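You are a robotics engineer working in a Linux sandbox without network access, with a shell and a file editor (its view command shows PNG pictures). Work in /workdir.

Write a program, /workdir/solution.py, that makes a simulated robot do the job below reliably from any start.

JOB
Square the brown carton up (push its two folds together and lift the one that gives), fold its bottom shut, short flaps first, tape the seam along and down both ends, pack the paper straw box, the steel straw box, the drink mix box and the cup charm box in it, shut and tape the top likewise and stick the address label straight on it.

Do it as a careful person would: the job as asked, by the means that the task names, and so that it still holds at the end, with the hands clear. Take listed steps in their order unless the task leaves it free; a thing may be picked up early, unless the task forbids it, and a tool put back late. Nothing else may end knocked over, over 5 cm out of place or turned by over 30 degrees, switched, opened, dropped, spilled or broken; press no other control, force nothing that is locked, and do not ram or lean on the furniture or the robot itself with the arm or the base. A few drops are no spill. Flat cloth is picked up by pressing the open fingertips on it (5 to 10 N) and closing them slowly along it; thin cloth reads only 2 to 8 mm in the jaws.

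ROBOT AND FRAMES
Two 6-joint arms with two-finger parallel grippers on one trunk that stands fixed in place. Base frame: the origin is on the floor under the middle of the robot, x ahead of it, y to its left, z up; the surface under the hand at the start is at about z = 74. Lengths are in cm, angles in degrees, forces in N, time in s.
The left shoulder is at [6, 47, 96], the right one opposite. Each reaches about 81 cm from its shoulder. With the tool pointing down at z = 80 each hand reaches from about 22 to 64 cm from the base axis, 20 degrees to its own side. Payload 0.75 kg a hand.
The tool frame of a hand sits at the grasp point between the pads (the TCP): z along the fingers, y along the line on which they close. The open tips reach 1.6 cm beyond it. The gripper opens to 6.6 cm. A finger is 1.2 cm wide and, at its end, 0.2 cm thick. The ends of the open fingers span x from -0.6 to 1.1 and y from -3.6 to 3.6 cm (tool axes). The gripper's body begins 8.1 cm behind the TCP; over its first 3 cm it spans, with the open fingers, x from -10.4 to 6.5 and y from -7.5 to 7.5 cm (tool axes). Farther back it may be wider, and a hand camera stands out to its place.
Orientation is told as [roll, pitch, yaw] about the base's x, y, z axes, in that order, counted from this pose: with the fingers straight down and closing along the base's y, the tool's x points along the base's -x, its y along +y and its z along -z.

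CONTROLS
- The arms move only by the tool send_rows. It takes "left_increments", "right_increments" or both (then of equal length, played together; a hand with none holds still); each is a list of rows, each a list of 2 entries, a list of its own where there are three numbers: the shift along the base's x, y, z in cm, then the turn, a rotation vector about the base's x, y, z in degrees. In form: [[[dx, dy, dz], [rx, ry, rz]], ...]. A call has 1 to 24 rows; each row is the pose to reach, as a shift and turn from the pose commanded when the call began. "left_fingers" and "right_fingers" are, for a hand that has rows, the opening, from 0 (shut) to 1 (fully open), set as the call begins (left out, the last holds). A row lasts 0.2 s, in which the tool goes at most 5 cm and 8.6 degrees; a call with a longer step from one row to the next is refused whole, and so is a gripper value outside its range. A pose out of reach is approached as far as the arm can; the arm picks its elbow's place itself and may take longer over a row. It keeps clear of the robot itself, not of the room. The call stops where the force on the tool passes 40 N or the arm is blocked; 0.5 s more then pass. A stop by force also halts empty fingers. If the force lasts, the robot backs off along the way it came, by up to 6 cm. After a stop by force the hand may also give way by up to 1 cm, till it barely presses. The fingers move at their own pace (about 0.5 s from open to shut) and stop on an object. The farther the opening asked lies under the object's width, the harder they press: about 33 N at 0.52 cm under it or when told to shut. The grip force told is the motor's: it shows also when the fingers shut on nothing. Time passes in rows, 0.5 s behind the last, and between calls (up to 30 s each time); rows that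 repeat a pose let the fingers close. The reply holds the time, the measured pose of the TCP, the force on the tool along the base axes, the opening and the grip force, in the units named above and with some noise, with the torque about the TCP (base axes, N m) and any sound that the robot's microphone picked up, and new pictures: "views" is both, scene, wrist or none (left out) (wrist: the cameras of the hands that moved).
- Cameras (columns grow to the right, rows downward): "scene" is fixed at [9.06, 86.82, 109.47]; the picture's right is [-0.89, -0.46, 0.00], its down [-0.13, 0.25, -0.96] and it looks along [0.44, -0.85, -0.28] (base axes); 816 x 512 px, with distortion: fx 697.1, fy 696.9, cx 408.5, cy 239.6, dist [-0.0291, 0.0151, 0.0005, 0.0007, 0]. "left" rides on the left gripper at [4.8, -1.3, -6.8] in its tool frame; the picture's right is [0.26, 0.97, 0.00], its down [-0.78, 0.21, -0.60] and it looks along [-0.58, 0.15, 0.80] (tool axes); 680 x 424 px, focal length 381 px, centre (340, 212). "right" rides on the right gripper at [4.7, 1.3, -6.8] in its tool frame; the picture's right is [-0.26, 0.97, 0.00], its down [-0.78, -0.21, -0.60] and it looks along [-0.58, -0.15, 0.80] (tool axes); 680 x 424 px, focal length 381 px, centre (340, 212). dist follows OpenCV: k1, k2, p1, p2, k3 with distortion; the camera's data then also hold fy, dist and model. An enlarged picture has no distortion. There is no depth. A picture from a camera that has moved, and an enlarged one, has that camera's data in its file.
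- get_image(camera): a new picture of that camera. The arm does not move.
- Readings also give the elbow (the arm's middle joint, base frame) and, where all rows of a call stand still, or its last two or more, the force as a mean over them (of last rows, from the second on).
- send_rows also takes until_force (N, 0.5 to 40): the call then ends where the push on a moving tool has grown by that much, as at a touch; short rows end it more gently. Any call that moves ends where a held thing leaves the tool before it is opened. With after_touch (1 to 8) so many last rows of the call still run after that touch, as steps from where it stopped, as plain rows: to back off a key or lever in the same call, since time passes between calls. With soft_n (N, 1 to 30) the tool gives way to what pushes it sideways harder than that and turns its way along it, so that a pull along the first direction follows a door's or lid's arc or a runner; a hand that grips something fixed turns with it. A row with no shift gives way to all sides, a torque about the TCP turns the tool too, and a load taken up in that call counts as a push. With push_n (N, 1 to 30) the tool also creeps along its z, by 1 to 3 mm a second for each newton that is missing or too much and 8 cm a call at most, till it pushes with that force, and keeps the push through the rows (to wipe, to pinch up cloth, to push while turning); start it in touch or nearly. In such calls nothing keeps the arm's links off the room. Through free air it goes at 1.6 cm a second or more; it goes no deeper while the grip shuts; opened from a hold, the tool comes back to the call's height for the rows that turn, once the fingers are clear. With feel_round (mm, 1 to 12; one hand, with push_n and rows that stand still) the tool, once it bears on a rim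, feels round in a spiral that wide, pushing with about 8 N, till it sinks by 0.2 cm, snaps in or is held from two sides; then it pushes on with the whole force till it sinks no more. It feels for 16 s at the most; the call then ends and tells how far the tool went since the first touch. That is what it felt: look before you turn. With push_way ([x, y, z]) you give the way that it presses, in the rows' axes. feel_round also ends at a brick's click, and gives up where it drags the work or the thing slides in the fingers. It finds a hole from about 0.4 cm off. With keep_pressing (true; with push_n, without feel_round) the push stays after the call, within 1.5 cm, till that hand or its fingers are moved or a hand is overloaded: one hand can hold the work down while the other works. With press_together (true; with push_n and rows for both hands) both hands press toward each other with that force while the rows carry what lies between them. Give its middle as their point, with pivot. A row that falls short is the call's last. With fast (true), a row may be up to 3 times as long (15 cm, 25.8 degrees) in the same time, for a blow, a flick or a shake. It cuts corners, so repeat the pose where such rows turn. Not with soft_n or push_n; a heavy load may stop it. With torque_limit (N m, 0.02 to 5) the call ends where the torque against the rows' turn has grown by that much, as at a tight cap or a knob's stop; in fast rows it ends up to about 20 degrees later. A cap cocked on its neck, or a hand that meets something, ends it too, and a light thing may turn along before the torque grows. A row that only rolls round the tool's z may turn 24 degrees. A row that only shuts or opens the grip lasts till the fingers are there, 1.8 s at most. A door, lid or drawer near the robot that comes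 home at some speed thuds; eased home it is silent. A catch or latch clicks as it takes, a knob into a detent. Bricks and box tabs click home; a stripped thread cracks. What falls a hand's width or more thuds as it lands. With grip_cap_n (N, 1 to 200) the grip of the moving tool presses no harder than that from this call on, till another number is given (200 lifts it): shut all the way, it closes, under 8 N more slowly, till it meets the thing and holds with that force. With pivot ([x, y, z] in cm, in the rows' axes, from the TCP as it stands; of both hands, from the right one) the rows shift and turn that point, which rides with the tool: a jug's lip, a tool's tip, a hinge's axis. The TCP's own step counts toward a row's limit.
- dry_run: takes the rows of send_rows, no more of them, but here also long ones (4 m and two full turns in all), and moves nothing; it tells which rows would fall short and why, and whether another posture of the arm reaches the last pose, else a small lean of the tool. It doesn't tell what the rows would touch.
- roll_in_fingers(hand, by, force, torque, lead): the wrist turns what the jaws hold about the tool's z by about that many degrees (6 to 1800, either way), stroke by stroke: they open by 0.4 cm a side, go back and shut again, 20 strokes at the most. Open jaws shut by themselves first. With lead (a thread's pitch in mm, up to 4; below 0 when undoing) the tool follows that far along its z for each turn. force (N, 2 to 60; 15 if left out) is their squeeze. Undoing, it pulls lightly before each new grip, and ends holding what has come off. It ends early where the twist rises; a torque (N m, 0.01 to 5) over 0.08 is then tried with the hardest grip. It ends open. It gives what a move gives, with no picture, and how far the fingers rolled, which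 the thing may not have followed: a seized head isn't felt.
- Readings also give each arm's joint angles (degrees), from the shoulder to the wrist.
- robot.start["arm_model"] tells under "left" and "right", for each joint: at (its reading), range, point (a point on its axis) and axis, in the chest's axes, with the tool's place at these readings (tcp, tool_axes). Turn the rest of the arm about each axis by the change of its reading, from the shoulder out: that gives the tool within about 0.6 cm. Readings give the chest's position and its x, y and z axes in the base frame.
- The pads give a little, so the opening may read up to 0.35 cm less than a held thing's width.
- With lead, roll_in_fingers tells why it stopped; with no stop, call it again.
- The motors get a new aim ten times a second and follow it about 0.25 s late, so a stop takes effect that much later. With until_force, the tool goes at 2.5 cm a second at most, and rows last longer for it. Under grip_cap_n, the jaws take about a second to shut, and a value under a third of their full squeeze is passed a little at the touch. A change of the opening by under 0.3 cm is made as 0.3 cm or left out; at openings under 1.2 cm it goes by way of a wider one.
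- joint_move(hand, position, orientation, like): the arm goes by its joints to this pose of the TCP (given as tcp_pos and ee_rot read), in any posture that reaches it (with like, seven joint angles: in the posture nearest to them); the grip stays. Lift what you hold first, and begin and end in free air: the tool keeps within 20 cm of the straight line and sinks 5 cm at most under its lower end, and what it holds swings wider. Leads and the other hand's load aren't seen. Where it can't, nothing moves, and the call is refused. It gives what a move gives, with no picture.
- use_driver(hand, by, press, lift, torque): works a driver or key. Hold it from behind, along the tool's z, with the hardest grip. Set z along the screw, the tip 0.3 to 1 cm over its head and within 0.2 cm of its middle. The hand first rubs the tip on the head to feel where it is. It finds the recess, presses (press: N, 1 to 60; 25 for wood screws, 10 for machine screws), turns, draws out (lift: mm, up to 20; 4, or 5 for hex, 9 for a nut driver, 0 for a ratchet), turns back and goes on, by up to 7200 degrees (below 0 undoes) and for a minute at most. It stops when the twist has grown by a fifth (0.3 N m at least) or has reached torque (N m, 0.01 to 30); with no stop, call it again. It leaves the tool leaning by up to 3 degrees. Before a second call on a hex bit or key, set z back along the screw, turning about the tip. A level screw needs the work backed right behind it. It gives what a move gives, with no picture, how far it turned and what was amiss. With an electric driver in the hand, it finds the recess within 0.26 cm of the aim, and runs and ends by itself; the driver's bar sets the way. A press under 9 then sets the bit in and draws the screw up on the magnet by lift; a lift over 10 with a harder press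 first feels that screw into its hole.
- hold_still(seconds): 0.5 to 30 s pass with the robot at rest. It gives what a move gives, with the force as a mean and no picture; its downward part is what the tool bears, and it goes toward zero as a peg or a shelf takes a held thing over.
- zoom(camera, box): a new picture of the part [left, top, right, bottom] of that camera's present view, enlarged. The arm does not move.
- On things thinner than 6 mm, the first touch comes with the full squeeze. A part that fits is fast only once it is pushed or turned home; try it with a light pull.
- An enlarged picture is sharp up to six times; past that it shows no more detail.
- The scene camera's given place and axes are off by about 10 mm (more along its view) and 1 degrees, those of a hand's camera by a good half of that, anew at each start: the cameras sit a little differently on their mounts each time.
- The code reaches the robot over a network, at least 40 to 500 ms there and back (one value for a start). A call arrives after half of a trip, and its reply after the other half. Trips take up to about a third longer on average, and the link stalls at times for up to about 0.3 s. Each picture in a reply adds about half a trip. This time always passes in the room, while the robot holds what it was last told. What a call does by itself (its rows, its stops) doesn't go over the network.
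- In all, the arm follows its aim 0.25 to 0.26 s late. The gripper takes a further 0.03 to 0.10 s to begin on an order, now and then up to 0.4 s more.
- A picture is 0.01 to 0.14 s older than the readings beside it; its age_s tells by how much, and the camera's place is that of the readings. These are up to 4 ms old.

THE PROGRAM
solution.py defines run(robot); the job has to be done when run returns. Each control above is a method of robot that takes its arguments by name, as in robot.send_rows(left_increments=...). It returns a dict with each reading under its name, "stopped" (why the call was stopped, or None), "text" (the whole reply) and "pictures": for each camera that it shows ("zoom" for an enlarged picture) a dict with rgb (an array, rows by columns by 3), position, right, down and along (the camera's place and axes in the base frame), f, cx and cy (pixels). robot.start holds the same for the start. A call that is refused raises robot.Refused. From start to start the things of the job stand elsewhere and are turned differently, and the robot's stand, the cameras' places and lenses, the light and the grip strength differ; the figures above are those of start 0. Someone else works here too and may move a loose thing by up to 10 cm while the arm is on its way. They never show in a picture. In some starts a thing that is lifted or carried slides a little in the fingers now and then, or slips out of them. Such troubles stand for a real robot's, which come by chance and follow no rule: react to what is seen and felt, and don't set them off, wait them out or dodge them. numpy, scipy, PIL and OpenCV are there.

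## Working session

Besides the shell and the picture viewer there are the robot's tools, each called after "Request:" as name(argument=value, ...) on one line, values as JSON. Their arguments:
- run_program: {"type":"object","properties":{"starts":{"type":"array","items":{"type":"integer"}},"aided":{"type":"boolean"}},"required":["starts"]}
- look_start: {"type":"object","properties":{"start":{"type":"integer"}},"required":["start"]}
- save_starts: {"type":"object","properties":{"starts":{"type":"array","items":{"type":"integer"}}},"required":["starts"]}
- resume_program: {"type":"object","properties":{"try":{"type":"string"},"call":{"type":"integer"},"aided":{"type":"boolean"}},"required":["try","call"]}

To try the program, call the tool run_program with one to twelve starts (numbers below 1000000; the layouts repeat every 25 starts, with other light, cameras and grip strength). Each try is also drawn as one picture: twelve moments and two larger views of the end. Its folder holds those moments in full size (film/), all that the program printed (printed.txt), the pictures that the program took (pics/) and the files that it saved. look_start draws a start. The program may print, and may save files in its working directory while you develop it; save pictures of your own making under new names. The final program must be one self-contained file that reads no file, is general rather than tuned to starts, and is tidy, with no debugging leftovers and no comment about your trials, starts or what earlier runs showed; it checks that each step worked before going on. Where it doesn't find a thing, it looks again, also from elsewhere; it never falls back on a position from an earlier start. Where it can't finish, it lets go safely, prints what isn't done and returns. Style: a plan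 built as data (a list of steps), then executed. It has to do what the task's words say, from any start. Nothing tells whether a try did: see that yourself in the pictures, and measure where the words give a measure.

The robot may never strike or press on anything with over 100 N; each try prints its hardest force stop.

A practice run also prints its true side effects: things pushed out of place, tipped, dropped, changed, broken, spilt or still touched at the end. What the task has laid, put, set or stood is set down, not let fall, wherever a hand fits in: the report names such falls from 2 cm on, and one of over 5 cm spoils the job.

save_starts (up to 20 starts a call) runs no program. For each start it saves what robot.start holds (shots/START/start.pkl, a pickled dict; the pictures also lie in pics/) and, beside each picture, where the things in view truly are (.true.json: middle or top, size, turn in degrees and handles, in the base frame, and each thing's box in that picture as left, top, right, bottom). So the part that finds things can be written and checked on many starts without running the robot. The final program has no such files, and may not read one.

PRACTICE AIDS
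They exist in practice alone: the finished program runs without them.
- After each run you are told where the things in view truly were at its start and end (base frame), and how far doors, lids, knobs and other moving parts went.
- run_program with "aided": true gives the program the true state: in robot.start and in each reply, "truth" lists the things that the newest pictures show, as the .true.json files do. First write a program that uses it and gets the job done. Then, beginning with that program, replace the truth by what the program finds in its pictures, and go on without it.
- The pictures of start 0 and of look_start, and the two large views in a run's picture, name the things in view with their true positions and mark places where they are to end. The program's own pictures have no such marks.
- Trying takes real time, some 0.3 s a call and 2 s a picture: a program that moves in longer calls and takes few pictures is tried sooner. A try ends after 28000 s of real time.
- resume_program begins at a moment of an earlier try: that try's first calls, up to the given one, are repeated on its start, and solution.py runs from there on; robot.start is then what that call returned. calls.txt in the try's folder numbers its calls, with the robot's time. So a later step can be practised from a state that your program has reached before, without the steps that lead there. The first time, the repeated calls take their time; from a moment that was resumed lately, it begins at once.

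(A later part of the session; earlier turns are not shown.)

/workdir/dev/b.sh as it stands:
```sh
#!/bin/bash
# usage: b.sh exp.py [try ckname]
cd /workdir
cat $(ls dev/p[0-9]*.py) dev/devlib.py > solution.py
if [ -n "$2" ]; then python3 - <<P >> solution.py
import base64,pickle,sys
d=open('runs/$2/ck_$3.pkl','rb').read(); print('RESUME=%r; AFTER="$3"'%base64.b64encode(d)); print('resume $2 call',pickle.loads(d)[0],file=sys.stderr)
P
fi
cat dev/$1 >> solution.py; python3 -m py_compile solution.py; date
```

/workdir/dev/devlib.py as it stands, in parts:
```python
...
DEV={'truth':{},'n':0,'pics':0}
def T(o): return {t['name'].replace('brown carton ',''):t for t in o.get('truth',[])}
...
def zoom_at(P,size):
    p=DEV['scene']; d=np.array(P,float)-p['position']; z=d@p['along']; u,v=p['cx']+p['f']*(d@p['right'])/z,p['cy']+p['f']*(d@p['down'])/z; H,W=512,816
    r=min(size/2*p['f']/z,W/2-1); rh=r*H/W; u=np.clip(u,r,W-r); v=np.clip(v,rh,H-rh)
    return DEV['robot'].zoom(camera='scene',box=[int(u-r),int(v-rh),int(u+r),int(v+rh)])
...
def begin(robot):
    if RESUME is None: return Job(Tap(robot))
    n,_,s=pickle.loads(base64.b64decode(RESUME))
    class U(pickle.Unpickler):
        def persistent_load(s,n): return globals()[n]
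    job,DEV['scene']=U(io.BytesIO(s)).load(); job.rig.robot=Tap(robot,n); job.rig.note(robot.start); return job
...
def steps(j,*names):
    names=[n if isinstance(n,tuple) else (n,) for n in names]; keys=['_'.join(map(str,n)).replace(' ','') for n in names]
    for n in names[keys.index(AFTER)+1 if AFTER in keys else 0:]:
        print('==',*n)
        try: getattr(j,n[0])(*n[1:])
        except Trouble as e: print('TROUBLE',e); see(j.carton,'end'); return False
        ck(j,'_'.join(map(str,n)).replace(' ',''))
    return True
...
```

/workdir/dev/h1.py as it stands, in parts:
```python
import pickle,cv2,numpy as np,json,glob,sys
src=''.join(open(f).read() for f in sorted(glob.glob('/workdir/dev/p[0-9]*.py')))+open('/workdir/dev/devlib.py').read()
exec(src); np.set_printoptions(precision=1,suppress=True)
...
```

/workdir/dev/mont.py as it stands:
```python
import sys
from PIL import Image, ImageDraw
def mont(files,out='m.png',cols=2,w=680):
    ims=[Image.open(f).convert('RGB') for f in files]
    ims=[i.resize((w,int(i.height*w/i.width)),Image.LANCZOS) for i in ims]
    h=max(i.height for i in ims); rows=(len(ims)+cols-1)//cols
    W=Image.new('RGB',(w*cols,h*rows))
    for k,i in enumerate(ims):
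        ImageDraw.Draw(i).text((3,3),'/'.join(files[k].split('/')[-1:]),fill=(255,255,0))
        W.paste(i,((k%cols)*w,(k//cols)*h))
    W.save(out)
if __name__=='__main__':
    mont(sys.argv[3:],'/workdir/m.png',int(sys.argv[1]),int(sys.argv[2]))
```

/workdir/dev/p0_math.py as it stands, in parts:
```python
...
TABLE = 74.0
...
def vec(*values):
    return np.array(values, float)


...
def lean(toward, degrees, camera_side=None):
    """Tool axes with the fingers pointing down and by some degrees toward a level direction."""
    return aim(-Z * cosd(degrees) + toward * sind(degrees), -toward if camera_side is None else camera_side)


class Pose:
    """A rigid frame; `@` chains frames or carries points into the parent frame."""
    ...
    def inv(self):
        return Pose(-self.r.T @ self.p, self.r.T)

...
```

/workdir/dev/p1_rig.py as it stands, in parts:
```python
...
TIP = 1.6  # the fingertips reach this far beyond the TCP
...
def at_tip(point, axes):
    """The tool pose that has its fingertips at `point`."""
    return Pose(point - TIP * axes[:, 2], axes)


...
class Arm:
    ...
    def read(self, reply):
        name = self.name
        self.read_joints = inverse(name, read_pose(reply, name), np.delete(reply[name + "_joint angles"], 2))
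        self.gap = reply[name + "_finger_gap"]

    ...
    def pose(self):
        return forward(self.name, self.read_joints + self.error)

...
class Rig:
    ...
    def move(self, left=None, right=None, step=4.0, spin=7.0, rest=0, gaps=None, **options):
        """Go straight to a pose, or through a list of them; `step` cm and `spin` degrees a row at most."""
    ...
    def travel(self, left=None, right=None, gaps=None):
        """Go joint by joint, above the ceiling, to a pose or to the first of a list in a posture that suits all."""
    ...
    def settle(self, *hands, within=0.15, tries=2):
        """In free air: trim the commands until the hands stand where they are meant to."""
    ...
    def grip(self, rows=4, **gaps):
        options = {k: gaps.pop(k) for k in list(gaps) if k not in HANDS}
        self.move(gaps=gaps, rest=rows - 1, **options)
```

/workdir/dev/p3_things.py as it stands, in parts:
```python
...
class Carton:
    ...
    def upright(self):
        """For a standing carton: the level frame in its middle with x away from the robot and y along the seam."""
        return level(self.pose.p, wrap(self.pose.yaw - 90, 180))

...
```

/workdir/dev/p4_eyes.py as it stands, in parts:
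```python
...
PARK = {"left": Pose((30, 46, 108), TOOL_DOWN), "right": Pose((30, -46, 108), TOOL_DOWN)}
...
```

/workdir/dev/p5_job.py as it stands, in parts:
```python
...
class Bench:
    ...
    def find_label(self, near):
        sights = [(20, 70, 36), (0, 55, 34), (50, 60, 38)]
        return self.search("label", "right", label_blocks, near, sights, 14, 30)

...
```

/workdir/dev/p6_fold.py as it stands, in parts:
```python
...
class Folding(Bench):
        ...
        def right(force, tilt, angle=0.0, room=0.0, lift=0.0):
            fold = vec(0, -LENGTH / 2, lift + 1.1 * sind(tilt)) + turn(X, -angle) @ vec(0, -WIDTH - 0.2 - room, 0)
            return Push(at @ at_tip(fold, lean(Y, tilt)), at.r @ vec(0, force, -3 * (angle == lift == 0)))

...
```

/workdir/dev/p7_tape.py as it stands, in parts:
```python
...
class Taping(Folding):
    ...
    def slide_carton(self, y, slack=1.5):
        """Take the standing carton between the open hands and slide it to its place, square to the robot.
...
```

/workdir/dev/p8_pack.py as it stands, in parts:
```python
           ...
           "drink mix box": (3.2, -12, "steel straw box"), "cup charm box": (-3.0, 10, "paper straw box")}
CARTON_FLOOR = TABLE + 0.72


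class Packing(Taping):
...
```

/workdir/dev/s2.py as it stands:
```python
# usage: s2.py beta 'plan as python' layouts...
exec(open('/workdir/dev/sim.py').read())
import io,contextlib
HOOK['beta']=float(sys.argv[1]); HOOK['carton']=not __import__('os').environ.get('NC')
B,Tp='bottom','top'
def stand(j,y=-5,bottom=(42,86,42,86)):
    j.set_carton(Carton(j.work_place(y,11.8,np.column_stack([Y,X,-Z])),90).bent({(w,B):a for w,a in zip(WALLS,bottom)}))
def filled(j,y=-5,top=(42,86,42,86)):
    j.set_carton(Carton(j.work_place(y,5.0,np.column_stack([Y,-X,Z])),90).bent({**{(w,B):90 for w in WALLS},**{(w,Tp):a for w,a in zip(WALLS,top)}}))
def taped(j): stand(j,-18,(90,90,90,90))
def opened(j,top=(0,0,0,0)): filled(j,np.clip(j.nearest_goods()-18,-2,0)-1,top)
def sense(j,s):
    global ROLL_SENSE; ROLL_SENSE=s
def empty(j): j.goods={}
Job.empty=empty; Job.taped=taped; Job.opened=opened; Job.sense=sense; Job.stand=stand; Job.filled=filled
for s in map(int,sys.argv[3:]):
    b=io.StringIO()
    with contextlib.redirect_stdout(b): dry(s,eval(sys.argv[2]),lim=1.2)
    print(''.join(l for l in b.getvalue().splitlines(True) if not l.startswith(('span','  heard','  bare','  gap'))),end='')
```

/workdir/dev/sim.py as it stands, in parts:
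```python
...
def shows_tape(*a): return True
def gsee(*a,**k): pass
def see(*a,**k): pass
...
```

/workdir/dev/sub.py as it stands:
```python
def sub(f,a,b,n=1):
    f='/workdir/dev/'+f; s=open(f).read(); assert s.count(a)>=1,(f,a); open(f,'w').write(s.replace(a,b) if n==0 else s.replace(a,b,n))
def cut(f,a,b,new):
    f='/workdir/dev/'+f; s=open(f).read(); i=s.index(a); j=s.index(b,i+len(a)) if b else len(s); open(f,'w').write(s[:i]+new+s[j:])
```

```bash
cd /workdir; grep -v "^  gun" runs/099_start6/printed.txt | cut -c1-170 | head -40; python3 dev/mont.py 2 800 runs/099_start6/t*.png
```

```text
== fold_long_flaps top
glance #601 sup=0.06 p=[41.9 -0.7 79. ] yaw=85 ez=1.00 o=89 b=90,90,95,90 t=-49,76,-60,78 ERR=[ 3.  0. -0.][-0. -0. -8.] o-1 ft5
carton #607 sup=0.76 p=[39.1 -0.5 79. ] yaw=93 ez=1.00 o=90 b=90,90,95,90 t=-49,76,-60,78 ERR=[ 0.2  0.3 -0. ][-0.  0.  0.] o0 ft5
carton #640 sup=0.64 p=[39.1 -0.3 79. ] yaw=94 ez=1.00 o=89 b=90,90,95,90 t=33,85,25,85 ERR=[ 0.3  0.3 -0. ][ 0. -0.  0.] o-1 
== crease_long_flaps top
glance #647 sup=0.49 p=[38.9 -0.4 79. ] yaw=94 ez=1.00 o=90 b=90,90,95,90 t=33,85,25,85 ERR=[ 0.2  0.3 -0. ][ 0. -0. -0.] o-0 
  true grip402 #649 p=[38.8 -0.7 79. ] yaw=94 ez=1.00 o=90 b=90,90,90,90 t=33,84,24,85
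  true creas1241 #651 p=[38.8 -0.7 79. ] yaw=94 ez=1.00 o=90 b=90,90,90,90 t=33,84,24,85
  true creas1242 #653 p=[38.9 -0.7 79. ] yaw=93 ez=1.00 o=90 b=90,90,90,90 t=77,89,86,89
  true creas1243 #655 p=[38.9 -0.7 79. ] yaw=93 ez=1.00 o=90 b=90,90,90,90 t=90,90,90,90
  true creas1243 #657 p=[38.9 -0.7 79. ] yaw=93 ez=1.00 o=90 b=90,90,90,90 t=90,90,90,90
  true creas1244 #659 p=[38.9 -0.7 79. ] yaw=93 ez=1.00 o=90 b=90,90,90,90 t=48,86,45,87
  true creas1245 #661 p=[38.9 -0.7 79. ] yaw=93 ez=1.00 o=90 b=90,90,90,90 t=48,86,45,87
carton #665 sup=0.65 p=[39.2 -0.3 79. ] yaw=93 ez=1.00 o=89 b=90,90,95,90 t=50,85,46,85 ERR=[ 0.3  0.4 -0. ][0. 0. 0.] o-1 bb5
== slide_carton -18
glance #668 sup=0.45 p=[39.2 -0.6 79. ] yaw=93 ez=1.00 o=90 b=90,90,95,90 t=50,85,46,85 ERR=[ 0.3  0.  -0. ][ 0. -0.  0.] o0 
carton #680 sup=0.58 p=[ 39.8 -18.   79. ] yaw=91 ez=1.00 o=92 b=90,90,95,90 t=50,85,46,85 ERR=[ 0.5  0.2 -0. ][0. 0. 0.] o2 
== take_gun
== tack_seam top
   >> #736 heard: snap
  heard heard: snap
carton #739 sup=0.72 p=[ 39.7 -17.9  79. ] yaw=90 ez=1.00 o=91 b=90,90,95,90 t=95,90,89,90 ERR=[ 0.4  0.1 -0. ][ 0. -0. -0.] o1 ft5
== tape_seam top
   >> #805 heard: snap
  heard heard: snap
== put_gun
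== check_tape
carton #821 sup=0.63 p=[ 39.8 -17.8  79. ] yaw=91 ez=1.00 o=91 b=90,90,95,90 t=95,90,89,90 ERR=[ 0.5  0.2 -0. ][-0. -0.  0.] o1 ft5
0.77/0.37 0.80/0.33 0.81/0.33 0.82/0.33 0.83/0.33 0.83/0.34 0.85/0.34 0.85/0.34 0.87/0.34 0.88/0.35 0.88/0.33 0.69/0.33 0.67/0.31 0.67/0.33   bare left [(-11, 4), (-11, 3
0.57/0.33 0.55/0.35 0.55/0.36   bare right []
```

View /workdir/m.png

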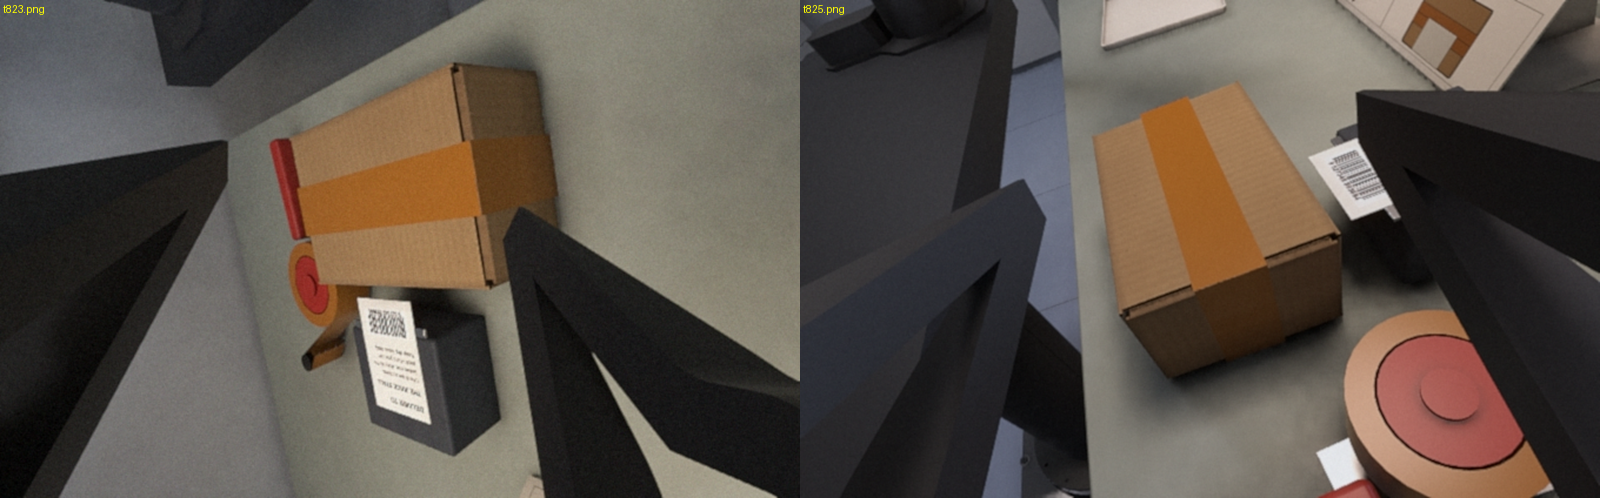

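```bash
cd /workdir
cat >> dev/p8_pack.py <<'E'

    def take_label(self):
        """Pinch the end that stands out over the feeder's edge, and peel the label off."""
        rig = self.rig
        self.slide_carton(max(self.carton.pose.p[1], self.label.p[1] + 22), 2.5)
        rig.travel(left=PARK["left"])
        self.label = self.find_label(self.label)
        grasp = self.label @ LABEL_GRASP
        back = grasp @ Pose(-4 * Z)
        rig.travel(right=[back + 9 * Z, grasp], gaps=dict(right=2.8))
        rig.move(right=back, rest=1)
        rig.settle("right")
        rig.move(right=grasp, step=1.5, rest=1)
        lsee(self, 'at')  # DEV
        rig.grip(right=0)
        lsee(self, 'shut')  # DEV
        for k in range(1, 6):
            rig.move(right=grasp + self.label.r @ vec(-1.5, 0, 1.2) * k, step=0.7, rest=1)
            lsee(self, k)  # DEV
        rig.move(right=rig.right.goal + 10 * Z, step=2, rest=1)
        lsee(self, 'up')  # DEV
E
cat > /tmp/ed.py <<'E'
exec(open('/workdir/dev/sub.py').read())
sub('p8_pack.py','CARTON_FLOOR = TABLE + 0.72\n','CARTON_FLOOR = TABLE + 0.72\nLABEL_GRASP = at_tip(vec(-4.2, -0.5, 0), lean(X, 70, Y))\n')
open('/workdir/dev/devlib.py','a').write('''
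def lsee(j,tag='',size=26,at=None):
    a=j.rig.right; o=zoom_at(a.pose@(4*Z) if at is None else at,size); t=T(o).get('address label'); u=j.carton.upright().inv()
    cv2.imwrite(f"l{DEV['n']:04d}_{tag}.jpg",o['pictures']['zoom']['rgb'][:,:,::-1])
    print(f"  label {tag} #{DEV['n']} g={a.gap} tip={(a.pose@(TIP*Z)).round(1)} {j.rig.heard[-20:]}",t and {k:v for k,v in t.items() if k not in('name','box')}); j.rig.heard=''
''')
sub('sim.py','def gsee(','def lsee(*a,**k): pass\nBench.find_label=lambda s,p:p\ndef gsee(')
sub('s2.py',"def empty(j)","def shut(j): filled(j,-18,(90,90,90,90)); j.goods={}\nJob.shut=shut\ndef empty(j)")
E
python3 /tmp/ed.py; NC=1 python3 dev/s2.py 112 "['shut','take_label']" $(seq 0 24)| cut -c1-220; cat > dev/e43.py <<'E'
def run(robot):
    j=begin(robot); DEV['quiet']=0.; rig=j.rig
    steps(j,'check_tape','take_label')
E
dev/b.sh e43.py 099_start6 check_tape
```

```text
0 rows 185 flips ['take_label:r'] 
    take_label: r.finger/label:-0.4@135 r.tip/label:-0.0@138 r.tip/feeder:0.8@135
1 rows 221 flips [] 
    take_label: r.finger/label:-0.4@171 r.tip/label:-0.0@174 r.tip/feeder:0.8@171
2 rows 223 flips [] 
    take_label: r.finger/label:-0.4@173 r.tip/label:-0.0@173 r.tip/feeder:0.8@173
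3 rows 166 flips ['take_label:r'] 
    take_label: r.finger/label:-0.4@121 r.tip/label:-0.0@121 r.tip/feeder:0.8@121
4 rows 167 flips ['take_label:r'] 
    take_label: r.finger/label:-0.4@120 r.tip/label:-0.0@123 r.tip/feeder:0.8@120
5 rows 216 flips [] 
    take_label: r.finger/label:-0.4@173 r.tip/label:-0.0@173 r.tip/feeder:0.8@173
6 rows 212 flips [] 
    take_label: r.finger/label:-0.4@170 r.tip/label:-0.0@173 r.tip/feeder:0.8@170
7 rows 168 flips ['take_label:r'] 
    take_label: r.finger/label:-0.4@119 r.tip/label:-0.0@119 r.tip/feeder:0.8@119
8 rows 166 flips ['take_label:r'] 
    take_label: r.finger/label:-0.4@121 r.tip/label:-0.0@121 r.tip/feeder:0.8@121
9 rows 205 flips [] 
    take_label: r.finger/label:-0.4@158 r.tip/label:-0.0@158 r.tip/feeder:0.8@158
10 rows 206 flips [] 
    take_label: r.finger/label:-0.4@158 r.tip/label:-0.0@161 r.tip/feeder:0.8@158
11 rows 168 flips ['take_label:r'] 
    take_label: r.finger/label:-0.4@120 r.tip/label:-0.0@120 r.tip/feeder:0.8@120
12 rows 65 flips ['take_label:r'] 
    take_label: r.finger/label:-0.4@18 r.tip/label:-0.0@21 r.tip/feeder:0.8@18
13 rows 169 flips ['take_label:r'] 
    take_label: r.finger/label:-0.4@123 r.tip/label:-0.0@123 r.tip/feeder:0.8@123
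14 rows 222 flips [] 
    take_label: r.finger/label:-0.4@170 r.tip/label:-0.0@170 r.tip/feeder:0.8@170
15 rows 165 flips ['take_label:r'] 
    take_label: r.finger/label:-0.4@119 r.tip/label:-0.0@119 r.tip/feeder:0.8@119
16 rows 223 flips [] 
    park: r.reach:0.8@0 
    take_label: r.finger/label:-0.4@175 r.tip/label:-0.0@175 r.tip/feeder:0.8@175
17 rows 64 flips ['take_label:r'] 
    take_label: r.finger/label:-0.4@19 r.tip/label:-0.0@19 r.tip/feeder:0.8@19
18 rows 226 flips [] 
    take_label: r.finger/label:-0.4@176 r.tip/label:-0.0@176 r.tip/feeder:0.8@176
19 rows 166 flips ['take_label:r'] 
    take_label: r.finger/label:-0.4@123 r.tip/label:-0.0@123 r.tip/feeder:0.8@123
20 rows 204 flips [] 
    take_label: r.finger/label:-0.4@156 r.tip/label:-0.0@156 r.tip/feeder:0.8@156
21 rows 170 flips ['take_label:r'] 
    take_label: r.finger/label:-0.4@122 r.tip/label:-0.0@125 r.tip/feeder:0.8@122
22 rows 222 flips [] 
    take_label: r.finger/label:-0.4@170 r.tip/label:-0.0@170 r.tip/feeder:0.8@170
23 rows 170 flips ['take_label:r'] 
    take_label: r.finger/label:-0.4@122 r.tip/label:-0.0@125 r.tip/feeder:0.8@122
24 rows 205 flips [] 
    take_label: r.finger/label:-0.4@157 r.tip/label:-0.0@157 r.tip/feeder:0.8@157
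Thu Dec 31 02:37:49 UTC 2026resume 099_start6 call 825
```

```bash
cd /workdir && ls dev && wc -l dev/p*.py && cat dev/e43.py && cat dev/p8_pack.py
```

```text
b.sh
c1.py
c2.py
c3.py
c4.py
c5.py
cal0.pkl
cal2.pkl
clash.py
devlib.py
devlib_old.py
e1.py
e10.py
e11.py
e12.py
e13.py
e14.py
e15.py
e16.py
e17.py
e18.py
e19.py
e2.py
e20.py
e21.py
e22.py
e23.py
e24.py
e25.py
e26.py
e27.py
e28.py
e29.py
e3.py
e30.py
e31.py
e32.py
e33.py
e34.py
e35.py
e36.py
e37.py
e38.py
e39.py
e4.py
e40.py
e41.py
e42.py
e43.py
e5.py
e6.py
e7.py
e8.py
e9.py
fitj.py
fitj2.py
fitj3.py
fitk.py
g1.py
g2.py
g3.py
g4.py
g5.py
g6.py
g7.py
h1.py
hist.py
k1.py
k2.py
k3.py
k4.py
kin.py
lay.py
lib0.py
mont.py
off.py
p0_math.py
p1_rig.py
p2_sight.py
p3_things.py
p4_eyes.py
p5_job.py
p6_fold.py
p7_tape.py
p8_pack.py
p9_tmp.py
s1.py
s2.py
sim.py
sub.py
vis.py
vm.sh
zm.sh
  152 dev/p0_math.py
  250 dev/p1_rig.py
  232 dev/p2_sight.py
  136 dev/p3_things.py
  102 dev/p4_eyes.py
  132 dev/p5_job.py
  243 dev/p6_fold.py
  227 dev/p7_tape.py
  138 dev/p8_pack.py
    1 dev/p9_tmp.py
 1613 total
def run(robot):
    j=begin(robot); DEV['quiet']=0.; rig=j.rig
    steps(j,'check_tape','take_label')


# ---------------------------------------------------------------- packing and labelling

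# Where each box goes across the carton, the hand's roll, and the box that it lies on. The ends stay low for the flaps.
STOWAGE = {"paper straw box": (-2.7, 9, None), "steel straw box": (2.7, -9, None),
           "drink mix box": (3.2, -12, "steel straw box"), "cup charm box": (-3.0, 10, "paper straw box")}
CARTON_FLOOR = TABLE + 0.72
LABEL_GRASP = at_tip(vec(-4.2, -0.5, 0), lean(X, 70, Y))


class Packing(Taping):
    """The steps with the goods and the label."""

    def turn_over(self):
        """Lift the carton between the open hands, roll it round its length and set it on its taped bottom.

        The fingertips hold only while they stand nearly square to the end walls.
        """
        def clamp(at, roll, room=0.0, force=0):
            rolled, tilt = at @ Pose(r=turn(Y, -roll)), np.interp(roll, [0, 50, 130, 180], [9, 0, 0, -4])
            return {hand: Push(rolled @ at_tip(vec(0, side * (END + room), -1.9), lean(-side * Y, 90 - tilt, Z)),
                               -side * force * at.r[:, 1]) for hand, side in SIDE.items()}

        def carry(legs, **pace):
            rig.move(**{hand: [clamp(*leg, force=25)[hand] for leg in legs] for hand in HANDS}, **pace)

        rig = self.rig
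        self.slide_carton(max(self.carton.pose.p[1], self.gun.p[1] + 30.5))
        goal = Pose((37, min(0, self.nearest_goods() - 28), TABLE + TOP))
        rolls = [(goal + np.interp(roll, [0, 120, 180], [12.5, 11, 4.5]) * Z, roll) for roll in range(0, 181, 15)]
        self.approach(lambda: {hand: [clamp(self.carton.upright() + 14 * Z, 0, 5)[hand]] + [clamp(*leg)[hand] for leg in rolls]
                               for hand in HANDS}, dict(left=FULL_GAP, right=FULL_GAP))
        at = self.carton.upright()
        rig.move(**clamp(at + 1.5 * Z, 0, 2), rest=1)
        rig.settle(*HANDS)
        rig.move(**clamp(at, 0, 0.3), step=1)
        carry([(at, 0)], rest=2)
        carry([(at + 5.5 * Z, 0), *rolls, (goal + 1.5 * Z, 180)], step=1.5, spin=5)
        carry([(goal - 0.1 * Z, 180)], step=0.7, rest=2)
        rig.move(**clamp(goal, 180), rest=1)
        rig.move(**clamp(goal + Z, 180, 2), step=1)
        rig.move(**clamp(goal + 16 * Z, 180, 4))
        self.set_carton(self.carton.moved(goal @ Pose(r=turn(Y, 180)) @ at.inv() @ self.carton.pose))
        self.find_carton()

    def splay_flaps(self):
        """Bend the long top flaps outward, both at once, so that the hand fits between them."""
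        def push(hand, angle):
            side = SIDE[hand] * self.carton.upright().r[:, 1]
            return at_tip(self.carton.flap(walls[hand], "top", angle) @ vec(0, 0.6, 5), lean(-side, 29))

        def both(angles, back=0):
            return {hand: [push(hand, angle) @ Pose(-back * Z) for angle in angles] for hand in HANDS}

        self.slide_carton(np.clip(self.nearest_goods() - 18, -2, 0), 2.5)
        rig, walls = self.rig, dict(zip(HANDS, self.carton.sides()[2:]))
        flaps = [(wall, "top") for wall in LONG]
        first = max(self.carton.flaps[flap] for flap in flaps) + 22
        self.approach(self.over_ends, dict(left=0, right=0))
        rig.move(**both([first], 8))
        rig.move(**both([first]), rest=1)
        rig.settle(*HANDS)
        rig.move(**both(np.linspace(first, -112, 16)), step=1.5, rest=15)
        rig.move(**both(range(-105, -20, 10)), step=2)
        rig.move(**both([-25], 10))
        self.set_carton(self.carton.bent(dict.fromkeys(flaps, -50)))
        self.find_carton(flaps)
        if max(self.carton.flaps[flap] for flap in flaps) > -42:
            raise Trouble("a long flap has sprung back")

    def pack(self, name):
        """Set a box into the carton, rolled a little toward the middle so that the hand clears the wall."""
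        def find(_):
            self.find_goods([name])
            return self.goods[name]

        def stowed(height=0.0):
            middle = vec(across, 0, floor + size[2] / 2 + 0.2 - self.carton.pose.p[2])
            return self.carton.upright() @ Pose(middle, turn(Y, roll) @ turn(Z, -90)) @ Pose(height * Z) @ grasp

        def above():
            return self.carton.upright() @ level((-1, 1, TOP + FLAP + 2 + size[2] / 2), -90) @ grasp

        rig, size, (across, roll, under) = self.rig, GOODS[name][0], STOWAGE[name]
        floor = CARTON_FLOOR + (GOODS[under][0][2] if under else 0)
        grasp = at_tip((size[2] / 2 - 1.5) * Z, lean(X, 11))
        self.eyes.look("right", self.carton.pose.p, 55, 52, 48)
        box = self.goods[name] = self.hover("left", partial(goods_blocks, name), self.goods[name],
                                            lambda at: at @ at_tip(vec(-7.5, 0, 13), lean(X, 0)), find)
        rig.move(left=box @ grasp + 3.5 * Z, rest=1, gaps=dict(left=size[1] + 1.9))
        rig.settle("left")
        rig.move(left=box @ grasp, step=1.5, rest=1)
        rig.grip(rows=8, left=0, grip_cap_n=12)
        if abs(rig.left.gap - size[1]) > 0.6:
            raise Trouble(f"the {name} is not between the fingers")
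        rig.move(left=[rig.left.goal + 5 * Z, Pose((*rig.left.goal.p[:2], above().p[2]), rig.left.goal.r), above()], step=3, rest=1)
        if not self.carton_is_there():
            rig.move(left=above(), step=3, rest=1)
        rig.move(left=[stowed(8), stowed(4)], step=2, rest=1)
        rig.settle("left")
        rig.move(left=stowed(), step=1, rest=1)
        print('  gap', rig.left.gap, (rig.left.pose.p - stowed().p).round(1))  # DEV
        rig.grip(left=size[1] + 0.6, grip_cap_n=200)
        rig.move(left=[stowed(2), stowed(8), above()], step=2, rest=1)
        del self.goods[name]
        self.check_packed(name, stowed() @ grasp.inv())

    def check_packed(self, name, near):
        near = level(near.p - 0.2 * Z, near.yaw)
        for sight in [(-90, 80, 32), (-60, 68, 34), (-120, 68, 34)]:
            view = self.eyes.look("left", near.p, *sight)
            found, _, support = place([view], partial(goods_blocks, name), near)
            dbg(name, pose=found, support=support, views=[view], built=[(view.camera, goods_blocks(name, found))])  # DEV
            if support > 0.3:
                return
        raise Trouble(f"the {name} is not seen in the carton")

    def take_label(self):
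        """Pinch the end that stands out over the feeder's edge, and peel the label off."""
        rig = self.rig
        self.slide_carton(max(self.carton.pose.p[1], self.label.p[1] + 22), 2.5)
        rig.travel(left=PARK["left"])
        self.label = self.find_label(self.label)
        grasp = self.label @ LABEL_GRASP
        back = grasp @ Pose(-4 * Z)
        rig.travel(right=[back + 9 * Z, grasp], gaps=dict(right=2.8))
        rig.move(right=back, rest=1)
        rig.settle("right")
        rig.move(right=grasp, step=1.5, rest=1)
        lsee(self, 'at')  # DEV
        rig.grip(right=0)
        lsee(self, 'shut')  # DEV
        for k in range(1, 6):
            rig.move(right=grasp + self.label.r @ vec(-1.5, 0, 1.2) * k, step=0.7, rest=1)
            lsee(self, k)  # DEV
        rig.move(right=rig.right.goal + 10 * Z, step=2, rest=1)
        lsee(self, 'up')  # DEV
```

Request:
resume_program(try="099_start6", call=825, aided=true)

```text
start 6: the program ran to its end; ended at 1516 s after 46 calls; force stops 0; side effects: parcel label is still touched; picture: runs/100_start6/film.png
truly, at the start (base frame, cm): brown carton middle [46.4, 9.2, 74.2], turned -80.0 degrees; paper straw box middle [45.8, 50.0, 76.0], turned -7.0 degrees; brown carton inside top [42.3, 8.4, 81.3], turned -80.0 degrees; steel straw box middle [44.9, 42.8, 75.6], turned -7.0 degrees; drink mix box middle [49.2, 34.8, 76.2], turned -7.0 degrees; cup charm box middle [38.9, 36.1, 75.9], turned -7.0 degrees; address label middle [54.4, -22.0, 81.5], turned -90.0 degrees; red tape gun middle [44.9, -39.5, 76.9], turned 5.0 degrees; white goods tray middle [44.9, 42.7, 74.6], turned -97.0 degrees; brown carton left bottom flap middle [37.9, 11.2, 74.8], turned to 0.0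 degrees (shut 90.0, open 0.0); brown carton left wall middle [45.8, 12.6, 74.8], turned to 2.0 degrees (shut 90.0, open 0.0); brown carton front bottom flap middle [38.2, 7.7, 74.2], turned to 0.0 degrees (shut 90.0, open 0.0); brown carton left top flap middle [53.7, 14.0, 74.8], turned to 0.0 degrees (shut 90.0, open 0.0); brown carton front top flap middle [54.7, 10.6, 74.2], turned to 0.0 degrees (shut 90.0, open 0.0)
truly, at the end (base frame, cm): brown carton middle [46.0, 0.3, 79.0], turned -90.0 degrees; address label middle [45.9, -22.2, 95.3], turned -90.0 degrees; brown carton right top flap middle [38.8, -6.8, 83.4], turned to 90.0 degrees (shut 90.0, open 0.0); label feeder middle [57.0, -22.0, 77.7], turned -90.0 degrees; brown carton front top flap middle [42.4, 0.3, 83.8], turned to 90.2 degrees (shut 90.0, open 0.0); red tape gun middle [44.7, -39.3, 76.9], turned 5.0 degrees; brown carton back top flap middle [35.2, 0.4, 83.8], turned to 90.3 degrees (shut 90.0, open 0.0); brown carton back wall middle [31.6, 0.4, 79.0], turned to 89.9 degrees (shut 90.0, open 0.0); brown carton left top flap middle [38.9, 7.5, 83.4], turned to 90.0 degrees (shut 90.0, open 0.0); white goods tray middle [44.9, 42.7, 74.6], turned -97.0 degrees; brown carton left wall middle [38.9, 11.0, 79.0], turned to 90.1 degrees (shut 90.0, open 0.0)
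truly, parts that move: brown carton left bottom flap turns from 90 (shut) to 0 (open) degrees: 0 at the start, 0 to 89.8 on the way, 89.7 at the end; brown carton left wall turns from 90 (shut) to 0 (open) degrees: 2 at the start, 2 to 90.1 on the way, 90.1 at the end; brown carton front bottom flap turns from 90 (shut) to 0 (open) degrees: 0 at the start, 0 to 0 on the way, 0 at the end; brown carton left top flap turns from 90 (shut) to 0 (open) degrees: 0 at the start, 0 to 90 on the way, 90 at the end; brown carton front top flap turns from 90 (shut) to 0 (open) degrees: 0 at the start, -53.9 to 90.3 on the way, 90.2 at the end; brown carton back top flap turns from 90 (shut) to 0 (open) degrees: -61.2 at the start, -61.2 to 90.3 on the way, 90.3 at the end; brown carton right top flap turns from 90 (shut) to 0 (open) degrees: 77.4 at the start, 77.3 to 100.8 on the way, 90 at the end; brown carton right wall turns from 90 (shut) to 0 (open) degrees: 90.1 at the start, 90.1 to 90.1 on the way, 90.1 at the end
== take_label
glance #829 sup=0.38 p=[39.5 -9.1 79. ] yaw=91 ez=1.00 o=90 b=90,90,95,90 t=95,90,89,90 ERR=[ 0.3  8.9 -0. ][-0. -0.  0.] o-0 ft5
carton #833 sup=0.66 p=[ 39.7 -17.8  79. ] yaw=91 ez=1.00 o=92 b=90,90,95,90 t=95,90,89,90 ERR=[ 0.4  0.2 -0. ][-0. -0.  0.] o2 ft5
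carton #846 sup=0.63 p=[39.1  0.7 79. ] yaw=90 ez=1.00 o=90 b=90,90,95,90 t=95,90,89,90 ERR=[ 0.3  0.3 -0. ][-0.  0.  0.] o0 ft5
label #850 sup=0.92 p=[ 54.8 -21.4  81.5] yaw=0.2  err=[0.4 0.6 0. ] 0.2
  label at #857 g=2.76 tip=[ 50.5 -22.   81.7]  {'centre': [54.4, -22.0, 81.5], 'size': [7.6, 11.4, 0.0], 'yaw': -90.0, 'tilt': 0, 'foot_top_z': [81.4, 81.6]}
  label shut #859 g=0.0 tip=[ 50.7 -22.   82.2]  {'centre': [54.5, -22.0, 82.1], 'size': [7.6, 11.4, 0.0], 'yaw': -90.0, 'tilt': 0, 'foot_top_z': [81.5, 82.8]}
  label 1 #861 g=0.0 tip=[ 49.1 -22.2  82.9]  {'centre': [52.8, -22.1, 82.5], 'size': [7.6, 11.4, 0.0], 'yaw': -90.0, 'tilt': 10, 'foot_top_z': [81.5, 83.5]}
  label 2 #863 g=0.0 tip=[ 47.5 -22.1  84.2]  {'centre': [51.3, -22.1, 83.1], 'size': [7.6, 11.4, 0.0], 'yaw': -90.0, 'tilt': 17, 'foot_top_z': [81.5, 84.8]}
  label 3 #865 g=0.0 tip=[ 46.  -22.2  85.4]  {'centre': [49.5, -22.2, 83.7], 'size': [7.6, 11.4, 0.0], 'yaw': -90.0, 'tilt': 25, 'foot_top_z': [81.5, 85.9]}
  label 4 #867 g=0.0 tip=[ 44.5 -22.1  86.5]  {'centre': [47.7, -22.1, 84.3], 'size': [7.6, 11.4, 0.0], 'yaw': -90.0, 'tilt': 33, 'foot_top_z': [81.5, 87.1]}
  label 5 #869 g=0.0 tip=[ 43.  -22.1  87.8]  {'centre': [46.1, -22.1, 85.4], 'size': [7.6, 11.4, 0.0], 'yaw': -90.0, 'tilt': 35, 'foot_top_z': [82.4, 88.4]}
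  label up #871 g=0.0 tip=[ 42.8 -22.2  97.8]  {'centre': [45.9, -22.2, 95.3], 'size': [7.6, 11.4, 0.0], 'yaw': -90.0, 'tilt': 35, 'foot_top_z': [92.3, 98.3]}
```

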